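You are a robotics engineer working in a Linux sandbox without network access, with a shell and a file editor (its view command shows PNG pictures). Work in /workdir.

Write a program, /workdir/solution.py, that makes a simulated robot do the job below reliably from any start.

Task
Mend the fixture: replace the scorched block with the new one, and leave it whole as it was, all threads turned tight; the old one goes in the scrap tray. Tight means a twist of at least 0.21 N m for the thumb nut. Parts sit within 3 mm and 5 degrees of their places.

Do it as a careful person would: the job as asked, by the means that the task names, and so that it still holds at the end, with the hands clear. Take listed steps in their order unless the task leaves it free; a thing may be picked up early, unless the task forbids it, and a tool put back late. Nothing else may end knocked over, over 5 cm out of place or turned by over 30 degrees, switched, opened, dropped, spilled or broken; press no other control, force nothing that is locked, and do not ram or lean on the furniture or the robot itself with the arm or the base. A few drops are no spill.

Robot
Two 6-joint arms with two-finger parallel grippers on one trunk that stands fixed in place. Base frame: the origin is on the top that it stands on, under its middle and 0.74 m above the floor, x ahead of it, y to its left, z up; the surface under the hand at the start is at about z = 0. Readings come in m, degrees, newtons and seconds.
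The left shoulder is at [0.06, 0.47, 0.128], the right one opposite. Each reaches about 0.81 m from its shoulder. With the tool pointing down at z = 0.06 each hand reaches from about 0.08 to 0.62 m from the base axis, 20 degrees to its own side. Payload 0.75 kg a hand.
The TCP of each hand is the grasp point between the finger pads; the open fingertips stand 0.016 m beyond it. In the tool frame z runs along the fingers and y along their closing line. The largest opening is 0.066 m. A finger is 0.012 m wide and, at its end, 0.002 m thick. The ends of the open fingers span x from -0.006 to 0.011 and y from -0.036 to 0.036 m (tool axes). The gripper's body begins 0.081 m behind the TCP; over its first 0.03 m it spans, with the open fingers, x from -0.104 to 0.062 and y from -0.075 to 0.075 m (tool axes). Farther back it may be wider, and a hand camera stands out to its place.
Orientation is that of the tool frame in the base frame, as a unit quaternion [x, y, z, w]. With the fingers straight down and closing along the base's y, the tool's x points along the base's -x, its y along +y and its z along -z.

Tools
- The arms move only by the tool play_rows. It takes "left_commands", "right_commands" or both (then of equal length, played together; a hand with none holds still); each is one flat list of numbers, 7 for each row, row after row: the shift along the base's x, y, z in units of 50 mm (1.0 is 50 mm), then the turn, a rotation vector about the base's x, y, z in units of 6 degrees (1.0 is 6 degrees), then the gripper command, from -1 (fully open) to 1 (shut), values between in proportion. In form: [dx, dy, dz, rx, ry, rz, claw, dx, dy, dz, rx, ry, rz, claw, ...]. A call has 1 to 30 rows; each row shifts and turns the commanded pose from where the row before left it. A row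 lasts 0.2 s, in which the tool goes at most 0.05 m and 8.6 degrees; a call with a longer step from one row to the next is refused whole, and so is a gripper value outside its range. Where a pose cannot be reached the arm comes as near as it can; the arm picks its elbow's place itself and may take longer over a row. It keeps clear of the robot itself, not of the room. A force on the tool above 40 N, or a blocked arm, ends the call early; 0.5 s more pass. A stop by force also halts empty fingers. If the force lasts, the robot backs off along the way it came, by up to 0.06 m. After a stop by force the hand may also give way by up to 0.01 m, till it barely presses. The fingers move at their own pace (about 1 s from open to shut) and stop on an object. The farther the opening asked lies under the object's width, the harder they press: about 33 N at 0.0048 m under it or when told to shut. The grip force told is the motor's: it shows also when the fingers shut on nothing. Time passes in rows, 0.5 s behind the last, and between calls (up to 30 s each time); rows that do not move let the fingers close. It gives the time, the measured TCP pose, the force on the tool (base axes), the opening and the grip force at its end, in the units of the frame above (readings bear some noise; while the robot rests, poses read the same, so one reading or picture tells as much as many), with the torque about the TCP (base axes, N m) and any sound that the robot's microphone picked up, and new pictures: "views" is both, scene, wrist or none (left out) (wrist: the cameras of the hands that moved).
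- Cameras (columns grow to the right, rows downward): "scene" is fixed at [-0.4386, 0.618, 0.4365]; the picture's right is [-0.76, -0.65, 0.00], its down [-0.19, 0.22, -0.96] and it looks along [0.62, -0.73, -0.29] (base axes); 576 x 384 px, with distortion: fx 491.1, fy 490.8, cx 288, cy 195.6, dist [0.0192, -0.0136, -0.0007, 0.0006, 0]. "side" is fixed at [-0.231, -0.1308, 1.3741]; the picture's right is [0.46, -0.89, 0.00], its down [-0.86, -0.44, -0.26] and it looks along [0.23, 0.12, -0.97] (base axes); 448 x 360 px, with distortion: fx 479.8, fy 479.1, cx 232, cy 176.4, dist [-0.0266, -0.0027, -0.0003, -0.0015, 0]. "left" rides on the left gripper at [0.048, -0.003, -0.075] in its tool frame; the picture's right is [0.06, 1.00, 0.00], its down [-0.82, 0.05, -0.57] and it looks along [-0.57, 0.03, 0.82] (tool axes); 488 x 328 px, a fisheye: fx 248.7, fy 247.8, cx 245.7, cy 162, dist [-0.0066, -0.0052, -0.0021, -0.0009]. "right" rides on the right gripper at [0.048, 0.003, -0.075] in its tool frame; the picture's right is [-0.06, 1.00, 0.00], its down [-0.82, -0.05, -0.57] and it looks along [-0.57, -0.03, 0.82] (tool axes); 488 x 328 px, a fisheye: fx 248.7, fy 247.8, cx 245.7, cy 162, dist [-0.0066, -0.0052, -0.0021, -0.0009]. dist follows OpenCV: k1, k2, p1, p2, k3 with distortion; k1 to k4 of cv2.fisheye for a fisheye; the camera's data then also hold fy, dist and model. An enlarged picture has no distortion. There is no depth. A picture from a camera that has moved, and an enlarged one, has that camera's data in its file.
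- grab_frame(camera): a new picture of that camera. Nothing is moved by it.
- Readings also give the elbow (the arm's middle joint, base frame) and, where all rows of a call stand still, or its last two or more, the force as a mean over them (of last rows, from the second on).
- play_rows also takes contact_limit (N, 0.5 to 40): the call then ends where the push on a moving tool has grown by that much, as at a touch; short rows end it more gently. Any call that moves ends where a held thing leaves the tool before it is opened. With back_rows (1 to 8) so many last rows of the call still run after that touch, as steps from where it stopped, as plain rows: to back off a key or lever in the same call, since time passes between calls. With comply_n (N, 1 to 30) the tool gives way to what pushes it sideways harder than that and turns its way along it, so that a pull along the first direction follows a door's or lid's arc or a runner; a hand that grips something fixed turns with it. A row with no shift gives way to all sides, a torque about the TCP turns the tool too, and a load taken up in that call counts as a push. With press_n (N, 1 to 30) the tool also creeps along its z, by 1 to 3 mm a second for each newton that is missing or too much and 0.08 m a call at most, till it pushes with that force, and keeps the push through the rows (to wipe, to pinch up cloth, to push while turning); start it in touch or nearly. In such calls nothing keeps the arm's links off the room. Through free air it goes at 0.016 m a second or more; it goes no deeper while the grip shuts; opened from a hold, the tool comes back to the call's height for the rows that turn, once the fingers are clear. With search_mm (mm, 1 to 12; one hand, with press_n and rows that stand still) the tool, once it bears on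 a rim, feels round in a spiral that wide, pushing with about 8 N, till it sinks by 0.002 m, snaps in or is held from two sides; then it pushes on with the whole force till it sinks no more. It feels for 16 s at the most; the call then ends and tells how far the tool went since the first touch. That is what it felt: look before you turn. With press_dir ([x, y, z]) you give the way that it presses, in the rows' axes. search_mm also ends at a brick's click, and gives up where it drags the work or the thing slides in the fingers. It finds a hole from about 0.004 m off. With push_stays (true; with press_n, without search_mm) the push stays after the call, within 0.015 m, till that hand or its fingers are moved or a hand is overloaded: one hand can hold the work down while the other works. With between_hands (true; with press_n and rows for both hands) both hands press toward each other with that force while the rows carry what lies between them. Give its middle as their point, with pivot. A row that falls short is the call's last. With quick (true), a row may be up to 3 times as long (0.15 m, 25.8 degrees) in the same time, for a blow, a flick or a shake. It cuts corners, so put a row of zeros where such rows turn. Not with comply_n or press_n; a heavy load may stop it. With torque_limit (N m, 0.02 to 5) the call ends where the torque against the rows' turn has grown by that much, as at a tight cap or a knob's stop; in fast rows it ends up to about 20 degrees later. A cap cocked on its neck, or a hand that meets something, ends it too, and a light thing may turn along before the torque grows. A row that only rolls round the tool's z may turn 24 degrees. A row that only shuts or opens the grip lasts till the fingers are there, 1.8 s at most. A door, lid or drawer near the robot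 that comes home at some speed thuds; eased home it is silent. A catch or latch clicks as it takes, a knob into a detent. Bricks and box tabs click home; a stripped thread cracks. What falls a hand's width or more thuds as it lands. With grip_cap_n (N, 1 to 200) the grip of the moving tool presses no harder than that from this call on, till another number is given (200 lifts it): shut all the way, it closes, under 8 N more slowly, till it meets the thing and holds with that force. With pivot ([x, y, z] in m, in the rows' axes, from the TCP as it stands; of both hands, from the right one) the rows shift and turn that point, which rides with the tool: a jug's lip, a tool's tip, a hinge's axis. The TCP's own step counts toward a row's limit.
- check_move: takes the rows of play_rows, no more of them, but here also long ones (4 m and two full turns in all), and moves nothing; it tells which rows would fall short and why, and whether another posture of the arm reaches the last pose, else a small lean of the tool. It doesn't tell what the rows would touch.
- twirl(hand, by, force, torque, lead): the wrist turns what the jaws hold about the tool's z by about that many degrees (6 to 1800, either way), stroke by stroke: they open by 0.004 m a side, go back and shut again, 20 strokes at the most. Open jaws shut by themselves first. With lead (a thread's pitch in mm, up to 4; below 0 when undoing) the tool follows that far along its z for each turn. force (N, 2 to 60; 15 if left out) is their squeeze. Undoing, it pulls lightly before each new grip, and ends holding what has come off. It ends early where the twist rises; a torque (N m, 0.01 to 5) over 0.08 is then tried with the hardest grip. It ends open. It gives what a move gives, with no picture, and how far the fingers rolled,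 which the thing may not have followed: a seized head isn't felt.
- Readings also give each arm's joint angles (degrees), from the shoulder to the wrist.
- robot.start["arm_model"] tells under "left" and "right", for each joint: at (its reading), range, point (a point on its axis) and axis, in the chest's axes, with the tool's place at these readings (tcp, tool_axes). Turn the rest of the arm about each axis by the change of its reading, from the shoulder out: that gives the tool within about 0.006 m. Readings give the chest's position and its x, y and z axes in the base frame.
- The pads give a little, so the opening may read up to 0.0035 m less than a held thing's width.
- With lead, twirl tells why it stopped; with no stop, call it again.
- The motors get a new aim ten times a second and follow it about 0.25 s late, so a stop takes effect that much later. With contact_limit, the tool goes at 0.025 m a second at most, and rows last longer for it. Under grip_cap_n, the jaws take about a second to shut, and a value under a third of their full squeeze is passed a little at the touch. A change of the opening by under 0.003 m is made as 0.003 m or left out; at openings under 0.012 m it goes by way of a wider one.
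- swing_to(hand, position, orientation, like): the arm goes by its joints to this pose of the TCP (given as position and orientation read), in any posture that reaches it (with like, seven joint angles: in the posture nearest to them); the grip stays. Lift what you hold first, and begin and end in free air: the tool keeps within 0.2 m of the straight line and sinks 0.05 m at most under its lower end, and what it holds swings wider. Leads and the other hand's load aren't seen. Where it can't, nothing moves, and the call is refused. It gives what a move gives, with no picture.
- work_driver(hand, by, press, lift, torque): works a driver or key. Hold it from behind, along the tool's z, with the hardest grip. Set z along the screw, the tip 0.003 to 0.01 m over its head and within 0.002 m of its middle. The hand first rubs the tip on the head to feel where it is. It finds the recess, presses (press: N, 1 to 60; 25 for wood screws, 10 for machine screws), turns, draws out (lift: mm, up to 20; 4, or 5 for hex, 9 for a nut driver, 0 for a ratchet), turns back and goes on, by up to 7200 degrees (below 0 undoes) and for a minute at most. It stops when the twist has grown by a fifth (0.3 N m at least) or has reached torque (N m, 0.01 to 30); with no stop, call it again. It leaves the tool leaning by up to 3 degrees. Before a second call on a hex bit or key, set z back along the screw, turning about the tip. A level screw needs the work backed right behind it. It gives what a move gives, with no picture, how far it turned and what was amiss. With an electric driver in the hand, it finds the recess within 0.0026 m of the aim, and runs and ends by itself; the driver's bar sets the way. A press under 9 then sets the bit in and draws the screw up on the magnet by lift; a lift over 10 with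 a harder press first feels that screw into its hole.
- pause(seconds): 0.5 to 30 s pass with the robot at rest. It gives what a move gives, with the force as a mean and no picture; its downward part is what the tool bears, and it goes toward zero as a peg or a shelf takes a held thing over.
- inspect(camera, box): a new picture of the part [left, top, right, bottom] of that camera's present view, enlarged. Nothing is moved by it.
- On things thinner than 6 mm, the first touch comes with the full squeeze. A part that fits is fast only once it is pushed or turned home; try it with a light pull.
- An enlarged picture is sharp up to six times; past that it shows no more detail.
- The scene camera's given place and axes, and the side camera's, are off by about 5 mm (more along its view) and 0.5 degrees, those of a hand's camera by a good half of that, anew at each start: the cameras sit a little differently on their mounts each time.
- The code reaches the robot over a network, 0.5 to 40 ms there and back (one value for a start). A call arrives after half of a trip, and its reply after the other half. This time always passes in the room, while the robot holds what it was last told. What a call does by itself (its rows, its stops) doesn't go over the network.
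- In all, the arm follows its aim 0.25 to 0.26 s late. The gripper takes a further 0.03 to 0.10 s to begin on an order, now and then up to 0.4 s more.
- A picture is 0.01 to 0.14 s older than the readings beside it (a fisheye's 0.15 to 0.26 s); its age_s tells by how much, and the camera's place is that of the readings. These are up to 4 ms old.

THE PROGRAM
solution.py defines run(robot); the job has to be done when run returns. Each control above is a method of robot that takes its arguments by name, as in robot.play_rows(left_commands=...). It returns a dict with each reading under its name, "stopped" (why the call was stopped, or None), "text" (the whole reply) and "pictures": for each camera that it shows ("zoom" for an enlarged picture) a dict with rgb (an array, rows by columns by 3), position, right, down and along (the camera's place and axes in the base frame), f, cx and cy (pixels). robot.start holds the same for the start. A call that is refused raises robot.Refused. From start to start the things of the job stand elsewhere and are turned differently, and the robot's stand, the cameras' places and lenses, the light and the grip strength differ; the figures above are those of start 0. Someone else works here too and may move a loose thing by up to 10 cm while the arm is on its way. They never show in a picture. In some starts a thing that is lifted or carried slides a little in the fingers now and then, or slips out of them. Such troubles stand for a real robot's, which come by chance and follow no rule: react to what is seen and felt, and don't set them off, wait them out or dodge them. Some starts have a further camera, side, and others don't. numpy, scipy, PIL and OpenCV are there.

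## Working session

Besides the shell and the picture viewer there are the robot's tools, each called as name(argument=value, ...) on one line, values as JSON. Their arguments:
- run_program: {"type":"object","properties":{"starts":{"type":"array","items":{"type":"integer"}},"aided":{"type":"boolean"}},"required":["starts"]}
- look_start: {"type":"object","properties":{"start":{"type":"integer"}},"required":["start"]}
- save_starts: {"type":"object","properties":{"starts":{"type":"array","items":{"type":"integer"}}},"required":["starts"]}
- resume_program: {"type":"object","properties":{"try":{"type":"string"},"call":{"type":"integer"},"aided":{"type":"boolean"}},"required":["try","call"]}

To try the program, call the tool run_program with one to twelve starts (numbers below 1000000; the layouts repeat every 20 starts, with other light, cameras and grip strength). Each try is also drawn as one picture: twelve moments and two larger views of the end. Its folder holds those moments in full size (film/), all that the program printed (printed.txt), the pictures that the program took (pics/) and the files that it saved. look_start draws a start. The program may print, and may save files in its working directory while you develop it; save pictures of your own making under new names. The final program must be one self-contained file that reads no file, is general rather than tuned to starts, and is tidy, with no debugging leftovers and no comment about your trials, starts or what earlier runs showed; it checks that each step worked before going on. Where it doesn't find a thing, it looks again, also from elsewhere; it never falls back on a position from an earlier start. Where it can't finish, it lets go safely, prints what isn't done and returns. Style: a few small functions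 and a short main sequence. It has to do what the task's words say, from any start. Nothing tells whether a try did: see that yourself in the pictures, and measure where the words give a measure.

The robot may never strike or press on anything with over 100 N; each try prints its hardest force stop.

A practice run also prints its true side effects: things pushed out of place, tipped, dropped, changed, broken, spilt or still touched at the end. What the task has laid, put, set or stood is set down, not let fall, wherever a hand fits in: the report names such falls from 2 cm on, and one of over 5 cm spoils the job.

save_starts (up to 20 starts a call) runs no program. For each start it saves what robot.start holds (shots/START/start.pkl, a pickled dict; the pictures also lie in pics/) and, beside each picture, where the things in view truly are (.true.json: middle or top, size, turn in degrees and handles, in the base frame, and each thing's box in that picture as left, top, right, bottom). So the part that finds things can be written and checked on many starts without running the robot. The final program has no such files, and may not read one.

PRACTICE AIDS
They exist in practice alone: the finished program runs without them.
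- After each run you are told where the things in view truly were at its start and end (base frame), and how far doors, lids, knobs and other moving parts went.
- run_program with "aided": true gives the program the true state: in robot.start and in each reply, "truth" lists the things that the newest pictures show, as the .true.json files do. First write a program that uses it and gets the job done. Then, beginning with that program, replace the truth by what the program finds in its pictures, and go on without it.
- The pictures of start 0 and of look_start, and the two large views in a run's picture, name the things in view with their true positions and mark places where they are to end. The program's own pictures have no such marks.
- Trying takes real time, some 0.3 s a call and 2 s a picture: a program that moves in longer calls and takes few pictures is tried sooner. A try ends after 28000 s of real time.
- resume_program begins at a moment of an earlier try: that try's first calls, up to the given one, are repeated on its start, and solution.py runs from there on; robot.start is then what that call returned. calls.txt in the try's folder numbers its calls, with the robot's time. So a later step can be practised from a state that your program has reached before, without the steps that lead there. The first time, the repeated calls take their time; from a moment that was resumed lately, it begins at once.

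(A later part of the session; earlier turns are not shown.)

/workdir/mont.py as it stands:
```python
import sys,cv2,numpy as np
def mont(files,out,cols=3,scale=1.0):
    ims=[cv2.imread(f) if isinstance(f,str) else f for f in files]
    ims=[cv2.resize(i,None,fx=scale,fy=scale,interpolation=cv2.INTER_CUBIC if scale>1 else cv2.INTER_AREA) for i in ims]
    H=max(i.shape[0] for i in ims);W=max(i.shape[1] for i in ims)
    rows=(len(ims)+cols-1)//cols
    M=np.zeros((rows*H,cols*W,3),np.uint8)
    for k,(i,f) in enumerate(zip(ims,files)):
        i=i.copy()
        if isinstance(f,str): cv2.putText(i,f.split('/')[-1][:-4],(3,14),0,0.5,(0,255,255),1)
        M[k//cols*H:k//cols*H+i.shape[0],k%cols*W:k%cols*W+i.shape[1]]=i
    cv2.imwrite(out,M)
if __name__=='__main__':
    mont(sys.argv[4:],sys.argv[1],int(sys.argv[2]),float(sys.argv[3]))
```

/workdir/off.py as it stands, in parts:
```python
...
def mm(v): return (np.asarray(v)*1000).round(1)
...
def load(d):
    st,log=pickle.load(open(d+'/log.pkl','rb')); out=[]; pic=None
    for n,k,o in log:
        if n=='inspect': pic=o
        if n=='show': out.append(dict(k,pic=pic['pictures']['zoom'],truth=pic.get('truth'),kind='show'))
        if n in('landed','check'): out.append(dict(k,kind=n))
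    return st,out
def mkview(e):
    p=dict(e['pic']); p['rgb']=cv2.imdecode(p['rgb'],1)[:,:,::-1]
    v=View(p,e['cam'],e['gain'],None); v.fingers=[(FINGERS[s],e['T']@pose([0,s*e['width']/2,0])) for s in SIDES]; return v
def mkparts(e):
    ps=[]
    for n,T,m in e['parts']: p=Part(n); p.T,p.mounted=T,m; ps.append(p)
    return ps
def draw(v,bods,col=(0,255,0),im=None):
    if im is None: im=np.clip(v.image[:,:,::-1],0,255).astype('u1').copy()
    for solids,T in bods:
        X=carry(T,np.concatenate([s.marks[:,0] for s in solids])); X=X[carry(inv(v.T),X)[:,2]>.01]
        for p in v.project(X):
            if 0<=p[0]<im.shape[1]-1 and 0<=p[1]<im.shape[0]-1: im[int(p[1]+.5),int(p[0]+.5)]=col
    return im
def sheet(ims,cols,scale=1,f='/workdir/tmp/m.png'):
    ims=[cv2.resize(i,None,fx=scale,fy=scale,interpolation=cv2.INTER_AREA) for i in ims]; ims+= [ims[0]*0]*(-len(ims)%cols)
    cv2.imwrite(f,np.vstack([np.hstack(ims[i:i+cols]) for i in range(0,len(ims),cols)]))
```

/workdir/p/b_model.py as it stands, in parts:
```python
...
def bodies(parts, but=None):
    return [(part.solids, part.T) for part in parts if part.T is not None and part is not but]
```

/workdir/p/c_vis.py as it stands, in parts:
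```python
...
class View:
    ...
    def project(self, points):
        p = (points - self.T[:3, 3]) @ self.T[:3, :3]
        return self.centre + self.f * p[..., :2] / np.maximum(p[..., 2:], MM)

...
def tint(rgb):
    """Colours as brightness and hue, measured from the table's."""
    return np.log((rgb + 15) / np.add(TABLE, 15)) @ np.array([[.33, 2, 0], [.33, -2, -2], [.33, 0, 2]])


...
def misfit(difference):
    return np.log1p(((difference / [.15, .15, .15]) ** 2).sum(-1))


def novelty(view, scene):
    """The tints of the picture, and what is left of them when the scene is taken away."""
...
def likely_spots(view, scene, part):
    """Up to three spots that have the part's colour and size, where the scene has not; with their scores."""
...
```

run_program(starts=[0,1,2], aided=true)

```text
start 0: the program ran to its end; ended at 288 s after 240 calls; force stops 0; side effects: none; picture: runs/015_start0/film.png
truly, at the start (base frame, m): new block middle [0.186, 0.297, 0.016], turned 119.0 degrees; nest plate middle [0.17, 0.01, 0.073], turned -90.0 degrees; pressure bridge middle [0.17, 0.01, 0.099], turned -90.0 degrees; spacer sleeve middle [0.17, 0.078, 0.09], turned -90.0 degrees; thrust collar middle [0.17, 0.078, 0.121], turned -90.0 degrees; spacer sleeve middle [0.17, -0.058, 0.09], turned -90.0 degrees; thrust collar middle [0.17, -0.058, 0.121], turned -90.0 degrees; thumb nut middle [0.17, 0.078, 0.134], turned -90.0 degrees; thumb nut middle [0.17, -0.058, 0.134], turned -90.0 degrees; scorched block middle [0.17, 0.01, 0.06], turned -90.0 degrees; scrap bin top [0.103, -0.264, 0.004], turned -92.0 degrees; leaflet middle [0.473, -0.043, 0.133], turned -90.0 degrees; scrap tray middle [0.103, -0.264, 0.023], turned -92.0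 degrees
truly, at the end (base frame, m): new block middle [0.186, 0.297, 0.016], turned 119.0 degrees; nest plate middle [0.17, 0.01, 0.073], turned -90.0 degrees; pressure bridge middle [0.17, 0.01, 0.099], turned -90.0 degrees; spacer sleeve middle [0.17, 0.078, 0.09], turned -90.0 degrees; thrust collar middle [0.17, 0.078, 0.121], turned -90.0 degrees; spacer sleeve middle [0.17, -0.058, 0.09], turned -90.0 degrees; thrust collar middle [0.17, -0.058, 0.121], turned -90.0 degrees; thumb nut middle [0.17, 0.078, 0.134], turned -90.0 degrees; thumb nut middle [0.17, -0.058, 0.134], turned -90.0 degrees; scorched block middle [0.17, 0.01, 0.06], turned -90.0 degrees; scrap bin top [0.103, -0.264, 0.004], turned -92.0 degrees; scrap tray middle [0.103, -0.264, 0.023], turned -92.0 degrees
Not done: the left arm has fallen short
real 410 s

start 1: the program ran to its end; ended at 274 s after 223 calls; force stops 0; side effects: none; picture: runs/015_start1/film.png
truly, at the start (base frame, m): new block middle [0.173, 0.275, 0.016], turned 63.0 degrees; nest plate middle [0.22, 0.06, 0.073], turned -90.0 degrees; pressure bridge middle [0.22, 0.06, 0.099], turned -90.0 degrees; spacer sleeve middle [0.22, 0.128, 0.09], turned -90.0 degrees; thrust collar middle [0.22, 0.128, 0.121], turned -90.0 degrees; spacer sleeve middle [0.22, -0.008, 0.09], turned -90.0 degrees; thrust collar middle [0.22, -0.008, 0.121], turned -90.0 degrees; thumb nut middle [0.22, 0.128, 0.134], turned -90.0 degrees; thumb nut middle [0.22, -0.008, 0.134], turned -90.0 degrees; scorched block middle [0.22, 0.06, 0.06], turned -90.0 degrees; scrap bin top [0.194, -0.243, 0.004], turned -109.0 degrees; leaflet middle [0.507, 0.207, 0.133], turned -82.0 degrees; scrap tray middle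 [0.194, -0.243, 0.023], turned -109.0 degrees
truly, at the end (base frame, m): new block middle [0.173, 0.275, 0.016], turned 63.0 degrees; nest plate middle [0.22, 0.06, 0.073], turned -90.0 degrees; pressure bridge middle [0.22, 0.06, 0.099], turned -90.0 degrees; spacer sleeve middle [0.22, 0.128, 0.09], turned -90.0 degrees; thrust collar middle [0.22, 0.128, 0.121], turned -90.0 degrees; spacer sleeve middle [0.22, -0.008, 0.09], turned -90.0 degrees; thrust collar middle [0.22, -0.008, 0.121], turned -90.0 degrees; thumb nut middle [0.22, 0.128, 0.134], turned -90.0 degrees; thumb nut middle [0.22, -0.008, 0.134], turned -90.0 degrees; scorched block middle [0.22, 0.06, 0.06], turned -90.0 degrees; scrap bin top [0.194, -0.243, 0.004], turned -109.0 degrees; scrap tray middle [0.194, -0.243, 0.023], turned -109.0 degrees; leaflet middle [0.507, 0.207, 0.133], turned -82.0 degrees
real 394 s

start 2: the program ran to its end; ended at 276 s after 220 calls; force stops 0; side effects: none; picture: runs/015_start2/film.png
truly, at the start (base frame, m): new block middle [0.299, 0.125, 0.016], turned -11.0 degrees; nest plate middle [0.22, -0.04, 0.073], turned -90.0 degrees; pressure bridge middle [0.22, -0.04, 0.099], turned -90.0 degrees; spacer sleeve middle [0.22, 0.028, 0.09], turned -90.0 degrees; thrust collar middle [0.22, 0.028, 0.121], turned -90.0 degrees; spacer sleeve middle [0.22, -0.108, 0.09], turned -90.0 degrees; thrust collar middle [0.22, -0.108, 0.121], turned -90.0 degrees; thumb nut middle [0.22, 0.028, 0.134], turned -90.0 degrees; thumb nut middle [0.22, -0.108, 0.134], turned -90.0 degrees; scorched block middle [0.22, -0.04, 0.06], turned -90.0 degrees; scrap bin top [0.291, -0.295, 0.004], turned -69.0 degrees; scrap tray middle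 [0.291, -0.295, 0.023], turned -69.0 degrees; leaflet middle [0.53, -0.076, 0.133], turned -92.0 degrees
truly, at the end (base frame, m): new block middle [0.299, 0.125, 0.016], turned -11.0 degrees; nest plate middle [0.22, -0.04, 0.073], turned -90.0 degrees; pressure bridge middle [0.22, -0.04, 0.099], turned -90.0 degrees; spacer sleeve middle [0.22, 0.028, 0.09], turned -90.0 degrees; thrust collar middle [0.22, 0.028, 0.121], turned -90.0 degrees; spacer sleeve middle [0.22, -0.108, 0.09], turned -90.0 degrees; thrust collar middle [0.22, -0.108, 0.121], turned -90.0 degrees; thumb nut middle [0.22, 0.028, 0.134], turned -90.0 degrees; thumb nut middle [0.22, -0.108, 0.134], turned -90.0 degrees; scorched block middle [0.22, -0.04, 0.06], turned -90.0 degrees; scrap bin top [0.291, -0.295, 0.004], turned -69.0 degrees; scrap tray middle [0.291, -0.295, 0.023], turned -69.0 degrees
real 392 s
```

```bash
cd /workdir; grep -v "glide" runs/015_start0/out.txt | cut -c1-170 | head -70; grep glide runs/015_start0/out.txt | tail -42 | cut -c1-130; tail -12 runs/015_start2/out.txt | cut -c1-170;  grep -h identify runs/015*/out.txt; python3 mont.py tmp/m.png 4 .7 runs/015_start0/h*.jpg runs/015_start1/h*.jpg
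```

```text
   3     5 calibrate left [0.94 0.95 0.99] 0.82 [-1.2  3.  -0.4]
   6    10 calibrate right [0.79 0.81 0.83] 0.84 [-1.9 -2.  -0.8]
  10    12    cand [170.  20.   0.] 0 0.43
  10    12    cand [ 40. 480.   0.] 75 0.34
  10    12    cand [200. 430.   0.] 75 0.30
  10    12  spot fixture 0.91 [170.3  15.6  -5.3] 2
  14    17    cand [170.  40.   0.] 0 0.76
  14    17    cand [ -40. -450.    0.] -75 0.34
  14    17    cand [-20.  20.   0.] 30 0.34
  14    17  spot fixture 0.83 [172.1  29.9  11.6] -1
  14    17 fixture [167.7  15.7   0. ] -0.3764081487655569 [ 0.37 -0.58 -0.06 -0.75 -0.98 -1.77]
  14    17 fixture [167.7  15.7   0. ] -0.3764081487655569 [ 0.1   0.23 -0.04 -0.9   1.42 -0.43]
  18    23    cand [180. 304.   0.] 30 0.62
  18    23    cand [388. -40.   0.] 0 0.20
  18    23  spot new block 0.97 [184.6 304.2   3.3] 29
  22    27    cand [ 100. -260.    0.] 0 0.63
  22    27    cand [ 140. -170.    0.] -90 0.23
  22    27  spot tray 0.76 [  99.1 -255.1   -5. ] -2
  26    34    cand [470. -40.   0.] 0 0.64
  26    34    cand [210. -70.   0.] -24 0.35
  26    34  spot leaflet 0.52 [470.3 -41.3   2.2] 0
  30    41  look left 0.90 [-4.2  0.  -3.1] [-0.4 -0.2 -0.2]
  31    41  chosen left 0.000 [-41.2 270.3 170. ] lean 42 heading -2 refused 0
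  37    48  chosen left 0.000 [279.1 192.2 170. ] lean 42 heading 138 refused 0
  44    57  chosen left 0.000 [215.7 159.2 170. ] lean 42 heading 159 refused 0
  50    64  chosen left 0.000 [-48.4 230.5 170. ] lean 25 heading 0 refused 0
  56    73  chosen left 0.000 [255.  323.1 170. ] lean 25 heading 17 refused 0
  62    78  chosen left 0.000 [ 77.2 252.3 170. ] lean 42 heading 92 refused 0
  68    85  chosen left 0.000 [ 43.8 196.2 170. ] lean 42 heading 21 refused 0
  74    93  chosen left 0.000 [ 72.  246.2 170. ] lean 25 heading 158 refused 0
  80   101  chosen left 0.000 [187.3 279.1 170. ] lean 25 heading -28 refused 0
  88   112  chosen left 0.000 [ 34.2 202.4 170. ] lean 42 heading -7 refused 0
  93   116  chosen left 0.000 [197.8 134.4 170. ] lean 42 heading -161 refused 0
 100   128  chosen left 0.000 [ 37.5 318.  170. ] lean 42 heading 144 refused 0
 105   134  chosen left 0.000 [190.4 323.9 170. ] lean 42 heading 97 refused 0
 111   141  chosen left 0.000 [ 88.7 327.7 170. ] lean 25 heading -12 refused 0
 121   157  look right 0.92 [2.3 2.2 2.8] [-0.  -0.   0.2]
 122   157  chosen right 0.000 [ 112.7 -143.9  170. ] lean 25 heading -149 refused 0
 128   163  chosen right 0.000 [ -24.1 -238.5  170. ] lean 42 heading -92 refused 0
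 135   170  chosen right 0.000 [  -6.7 -270.6  170. ] lean 25 heading 13 refused 0
 141   177  chosen right 0.000 [  17.1 -191.5  170. ] lean 25 heading -143 refused 0
 146   185  chosen right 0.000 [  37.1 -221.5  170. ] lean 42 heading 158 refused 0
 152   190  chosen right 0.000 [ 126.9 -259.5  170. ] lean 42 heading -106 refused 0
 158   198  chosen right 0.000 [  66.7 -181.9  170. ] lean 42 heading -127 refused 0
 163   202  chosen right 0.000 [  48.5 -187.2  170. ] lean 42 heading -74 refused 0
 169   208  chosen right 0.000 [   6.5 -310.8  170. ] lean 25 heading 21 refused 0
 175   215  chosen right 0.000 [  22. -298.  170.] lean 42 heading -88 refused 0
 181   223  chosen right 0.000 [ 257.9 -255.8  170. ] lean 42 heading -86 refused 0
 187   228  chosen right 0.000 [  44.6 -187.5  170. ] lean 42 heading -98 refused 0
 193   234  chosen right 0.000 [  33.1 -133.6  170. ] lean 42 heading 164 refused 0
 199   242  chosen right 0.000 [ 109.6 -207.7  170. ] lean 42 heading -12 refused 0
 237   284 FAILED the left arm has fallen short
 240   288 TEXT taken
 240   288     truth new block [0.186, 0.297, 0.016] 119.0 0 [0.0, 0.031]
 240   288     truth nest plate [0.17, 0.01, 0.073] -90.0 0 [0.067, 0.08]
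 240   288     truth pressure bridge [0.17, 0.01, 0.099] -90.0 0 [0.081, 0.117]
 240   288     truth spacer sleeve [0.17, 0.078, 0.09] -90.0 0 [0.075, 0.105]
 240   288     truth thrust collar [0.17, 0.078, 0.121] -90.0 0 [0.117, 0.126]
 240   288     truth spacer sleeve [0.17, -0.058, 0.09] -90.0 0 [0.075, 0.105]
 240   288     truth thrust collar [0.17, -0.058, 0.121] -90.0 0 [0.117, 0.126]
 240   288     truth thumb nut [0.17, 0.078, 0.134] -90.0 0 [0.126, 0.143]
 240   288     truth thumb nut [0.17, -0.058, 0.134] -90.0 0 [0.126, 0.143]
 240   288     truth scorched block [0.17, 0.01, 0.06] -90.0 0 [0.045, 0.076]
 240   288     truth scrap bin None -92.0 None None
 240   288     truth scrap tray [0.103, -0.264, 0.023] -92.0 0 [0.0, 0.045]
 160   200    glide [-59.1  77.9  36.9] miss [-1.4  0.3  1. ] z 221.0 F [0.1, -4.1, -1.0]
 161   201    glide [  1.4  -0.3 -31. ] miss [-0.6 -0.9  0.1] z 190.1 F [0.2, 0.6, 1.8]
 162   202    glide [  0.6   0.9 -15.1] miss [-0.6 -0.2 -0.3] z 174.7 F [0.1, 0.4, 1.1]
 165   205    glide [-17.6  -5.1  45.3] miss [ 0.5  0.3 -0.9] z 219.1 F [-1.1, 4.0, 0.2]
 166   206    glide [ -0.5  -0.3 -29.1] miss [ 0.3 -0.1  0.1] z 190.1 F [-0.4, 0.6, 1.1]
 167   207    glide [ -0.3   0.1 -15.1] miss [0.1 0.2 0.6] z 175.6 F [0.4, 0.2, 2.1]
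 168   208    glide [0.  0.  9.3] miss [ 0.2 -0.5 -1.7] z 183.1 F [0.0, 0.4, -2.9]
 171   212    glide [ -42.3 -123.3   36.9] miss [0.6 1.1 1.4] z 221.4 F [-0.3, 2.6, 0.2]
 172   213    glide [ -0.6  -1.1 -31.4] miss [1.1 0.5 1.2] z 191.2 F [-0.1, 0.0, 2.4]
 173   214    glide [ -1.1  -0.5 -16.2] miss [0.9 0.7 0.3] z 175.3 F [-0.2, -0.3, 1.4]
 174   215    glide [0.  0.  9.8] miss [ 0.4  0.5 -0.6] z 184.4 F [-0.4, 0.5, -2.6]
 177   220    glide [14.1 11.6 35.6] miss [-0.1 -1.3 -0.1] z 219.9 F [1.4, 2.9, 2.1]
 178   221    glide [  0.1   1.3 -29.9] miss [-0.   0.3 -0.1] z 189.9 F [0.8, -0.1, 2.1]
 179   222    glide [  0.   -0.3 -14.9] miss [-0.7 -0.6  0.1] z 175.1 F [-1.1, 0.4, 0.8]
 180   223    glide [ 0.   0.  18.6] miss [ 0.1 -0.5  0.5] z 194.2 F [0.7, 0.7, -2.8]
 183   225    glide [236.5  43.3  25.8] miss [-0.6  0.3 -0.1] z 219.9 F [-4.2, -2.0, -1.3]
 184   226    glide [  0.6  -0.3 -29.9] miss [-0.3  0.   0.4] z 190.4 F [0.2, -0.5, 1.5]
 185   228    glide [  0.3  -0.  -15.4] miss [-0.6 -0.6  0.1] z 175.1 F [-0.2, 0.4, 1.7]
 186   228    glide [ 0.   0.  18.1] miss [ 0.1  0.1 -0.8] z 192.4 F [0.1, 0.5, -2.8]
 189   231    glide [-212.9   68.8   27.6] miss [ 0.7 -1.3  2.3] z 222.3 F [2.2, 3.3, 1.2]
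 190   232    glide [ -0.7   1.3 -32.3] miss [ 0.1 -0.3 -0.1] z 189.9 F [0.7, 0.1, 1.5]
 191   233    glide [ -0.1   0.3 -14.9] miss [0.  0.  0.6] z 175.6 F [0.7, 0.1, 1.9]
 192   234    glide [ 0.   0.  14.9] miss [-0.   0.5  0.7] z 191.2 F [-0.2, 1.9, -3.6]
 195   238    glide [-11.5  53.3  28.8] miss [ 1.5 -1.3 -1.2] z 218.8 F [0.8, -2.7, -2.0]
 196   239    glide [ -1.5   1.3 -28.8] miss [ 1.3 -0.1 -1.1] z 188.9 F [1.2, 0.0, 1.6]
 197   241    glide [ -1.3   0.1 -13.9] miss [ 1.  -0.5 -1.5] z 173.5 F [-0.9, -0.2, 2.5]
 198   242    glide [ 0.   0.  17.2] miss [-0.6 -1.5  1.3] z 192.0 F [-0.6, 1.0, -2.8]
 201   246    glide [ 106.5 -114.3   78. ] miss [ 0.1  1.4 -2. ] z 268.0 F [0.4, 0.6, -2.4]
 202   250    glide [-30.6  40.9 -48. ] miss [ 0.8  0.6 -1.2] z 218.8 F [0.6, -4.4, -1.2]
 203   251    glide [ -0.8  -0.6 -28.8] miss [ 0.8 -0.3 -1.4] z 188.6 F [0.0, 1.5, 2.7]
 204   252    glide [ -0.8   0.3 -13.6] miss [-0.7 -0.3 -0.1] z 174.9 F [-0.1, 1.2, 1.2]
 206   254    glide [ 0.   0.  16.6] miss [ 0.3  0.5 -0.6] z 190.9 F [0.5, 0.3, -2.0]
 208   258    glide [  60.8 -142.5  109.1] miss [-1.4 -0.4 -0.7] z 299.3 F [-0.4, -0.4, -1.4]
 210   259    glide [0. 0. 0.] miss [0. 0. 0.] z 301.0 F [0.2, -0.1, -0.1]
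 214   261    glide [-0.6  1.2 -1. ] miss [-0.1 -0.1  0.5] z 300.5 F [1.0, -2.7, 2.1]
 218   264    glide [ -29.8 -100.   -30.3] miss [-0.5  1.1  0.8] z 270.8 F [-0.7, 2.3, -2.4]
 222   267    glide [ 90.4 -81.  -11. ] miss [-0.8 -1.1 -0.3] z 259.7 F [-2.5, 3.3, -2.9]
 226   270    glide [ -29.3 -118.9   20.1] miss [-1.  -2.4 -1.1] z 278.9 F [-3.2, 6.9, -4.4]
 230   274    glide [-249.   172.4   -9. ] miss [-0.3  0.1  0.1] z 270.1 F [-1.5, -3.6, 1.9]
 234   279    glide [430.2  39.8  30. ] miss [0.6 1.2 0.6] z 300.6 F [-4.0, 2.7, -4.0]
 237   284    glide [  -0.8 -211.    19.3] miss [-29.9  35.4 -39.9] z 280.1 F [0.4, -1.8, 0.7]
 239   288    glide [-180.1  264.6   19.9] miss [ 0.6  0.  -0.2] z 299.8 F [1.7, -3.2, 1.7]
 220   276     truth new block [0.299, 0.125, 0.016] -11.0 0 [0.0, 0.031]
 220   276     truth nest plate [0.22, -0.04, 0.073] -90.0 0 [0.067, 0.08]
 220   276     truth pressure bridge [0.22, -0.04, 0.099] -90.0 0 [0.081, 0.117]
 220   276     truth spacer sleeve [0.22, 0.028, 0.09] -90.0 0 [0.075, 0.105]
 220   276     truth thrust collar [0.22, 0.028, 0.121] -90.0 0 [0.117, 0.126]
 220   276     truth spacer sleeve [0.22, -0.108, 0.09] -90.0 0 [0.075, 0.105]
 220   276     truth thrust collar [0.22, -0.108, 0.121] -90.0 0 [0.117, 0.126]
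 220   276     truth thumb nut [0.22, 0.028, 0.134] -90.0 0 [0.126, 0.143]
 220   276     truth thumb nut [0.22, -0.108, 0.134] -90.0 0 [0.126, 0.143]
 220   276     truth scorched block [0.22, -0.04, 0.06] -90.0 0 [0.045, 0.076]
 220   276     truth scrap bin None -69.0 None None
 220   276     truth scrap tray [0.291, -0.295, 0.023] -69.0 0 [0.0, 0.045]
 215   261  identify new block match 0.80 gain 717 [179.8 273.3  14.2] tilt 0 from [180.  272.   10.9]
 220   268  identify new block match 0.82 gain 732 [180.2 274.   14.3] tilt 1 from [179.8 273.3  14.2]
 212   261  identify new block match 0.86 gain 743 [291.8 129.1  12.3] tilt 0 from [294.  124.   10.9]
 217   269  identify new block match 0.94 gain 615 [291.2 125.7  12.1] tilt 0 from [291.8 129.1  12.3]
```

View /workdir/tmp/m.png

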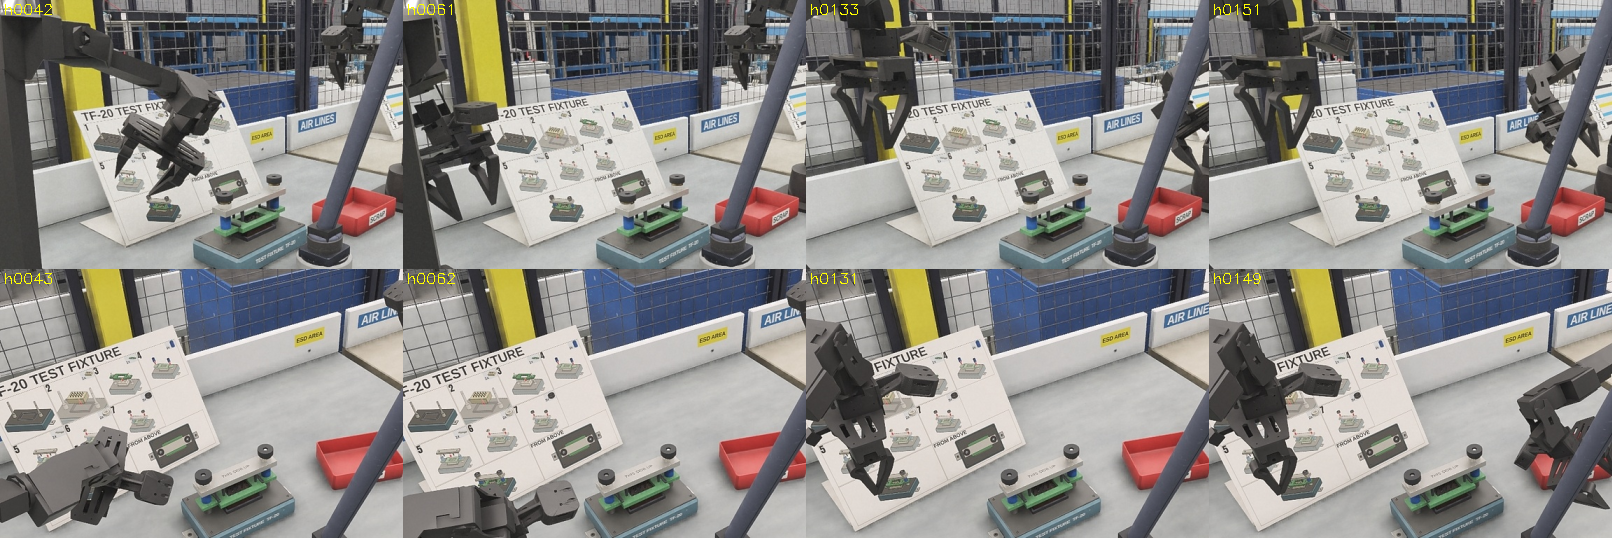

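```bash
cd /workdir; cat > t33.py <<'EOF'
from off import *
st,L=load('runs/015_start0'); ims=[]
for e in L:
    if e['kind']=='show' and 210<e['n']<226:
        ps=mkparts(e); part=[p for p in ps if p.name=='new block'][0]; v=mkview(e); sc=bodies(ps,part)
        print([(round(s,2),mm(p)) for s,p in likely_spots(v,sc,part)]); t,r=novelty(v,sc); uv=v.project(np.array([.185,.304,.022])).astype(int).clip(0,480); print(t[uv[1]-5:uv[1]+5,uv[0]-5:uv[0]+5].mean((0,1)),tint(part.solids[0].colour))
        ims+=[draw(v,[]),np.dstack([np.clip(misfit(r)*80,0,255).astype('u1')]*3)]
sheet(ims,4,.7)
EOF
OMP_NUM_THREADS=1 python3 t33.py 2>&1 | grep -v Warn
```

```text
[(np.float32(0.1), array([186. , 302. ,  10.9])), (np.float32(0.01), array([212. , 256. ,  10.9])), (np.float32(0.0), array([398. , 306. ,  10.9]))]
[ 0.13  0.05 -0.11] [ 0.19  0.08 -0.24]
[(np.float32(0.11), array([186. , 302. ,  10.9])), (np.float32(0.01), array([160. , 348. ,  10.9])), (np.float32(0.01), array([218. , 260. ,  10.9]))]
[ 0.13  0.05 -0.11] [ 0.19  0.08 -0.24]
[(np.float32(0.06), array([190. , 308. ,  10.9])), (np.float32(0.01), array([220. , 260. ,  10.9])), (np.float32(0.01), array([166.4,  47.7, 124.2]))]
[ 0.13  0.04 -0.11] [ 0.19  0.08 -0.24]
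[(np.float32(0.02), array([198. , 286. ,  10.9])), (np.float32(0.01), array([160. , 328. ,  10.9])), (np.float32(0.0), array([160.9,  52.3, 125.4]))]
[ 0.09  0.03 -0.1 ] [ 0.19  0.08 -0.24]
```

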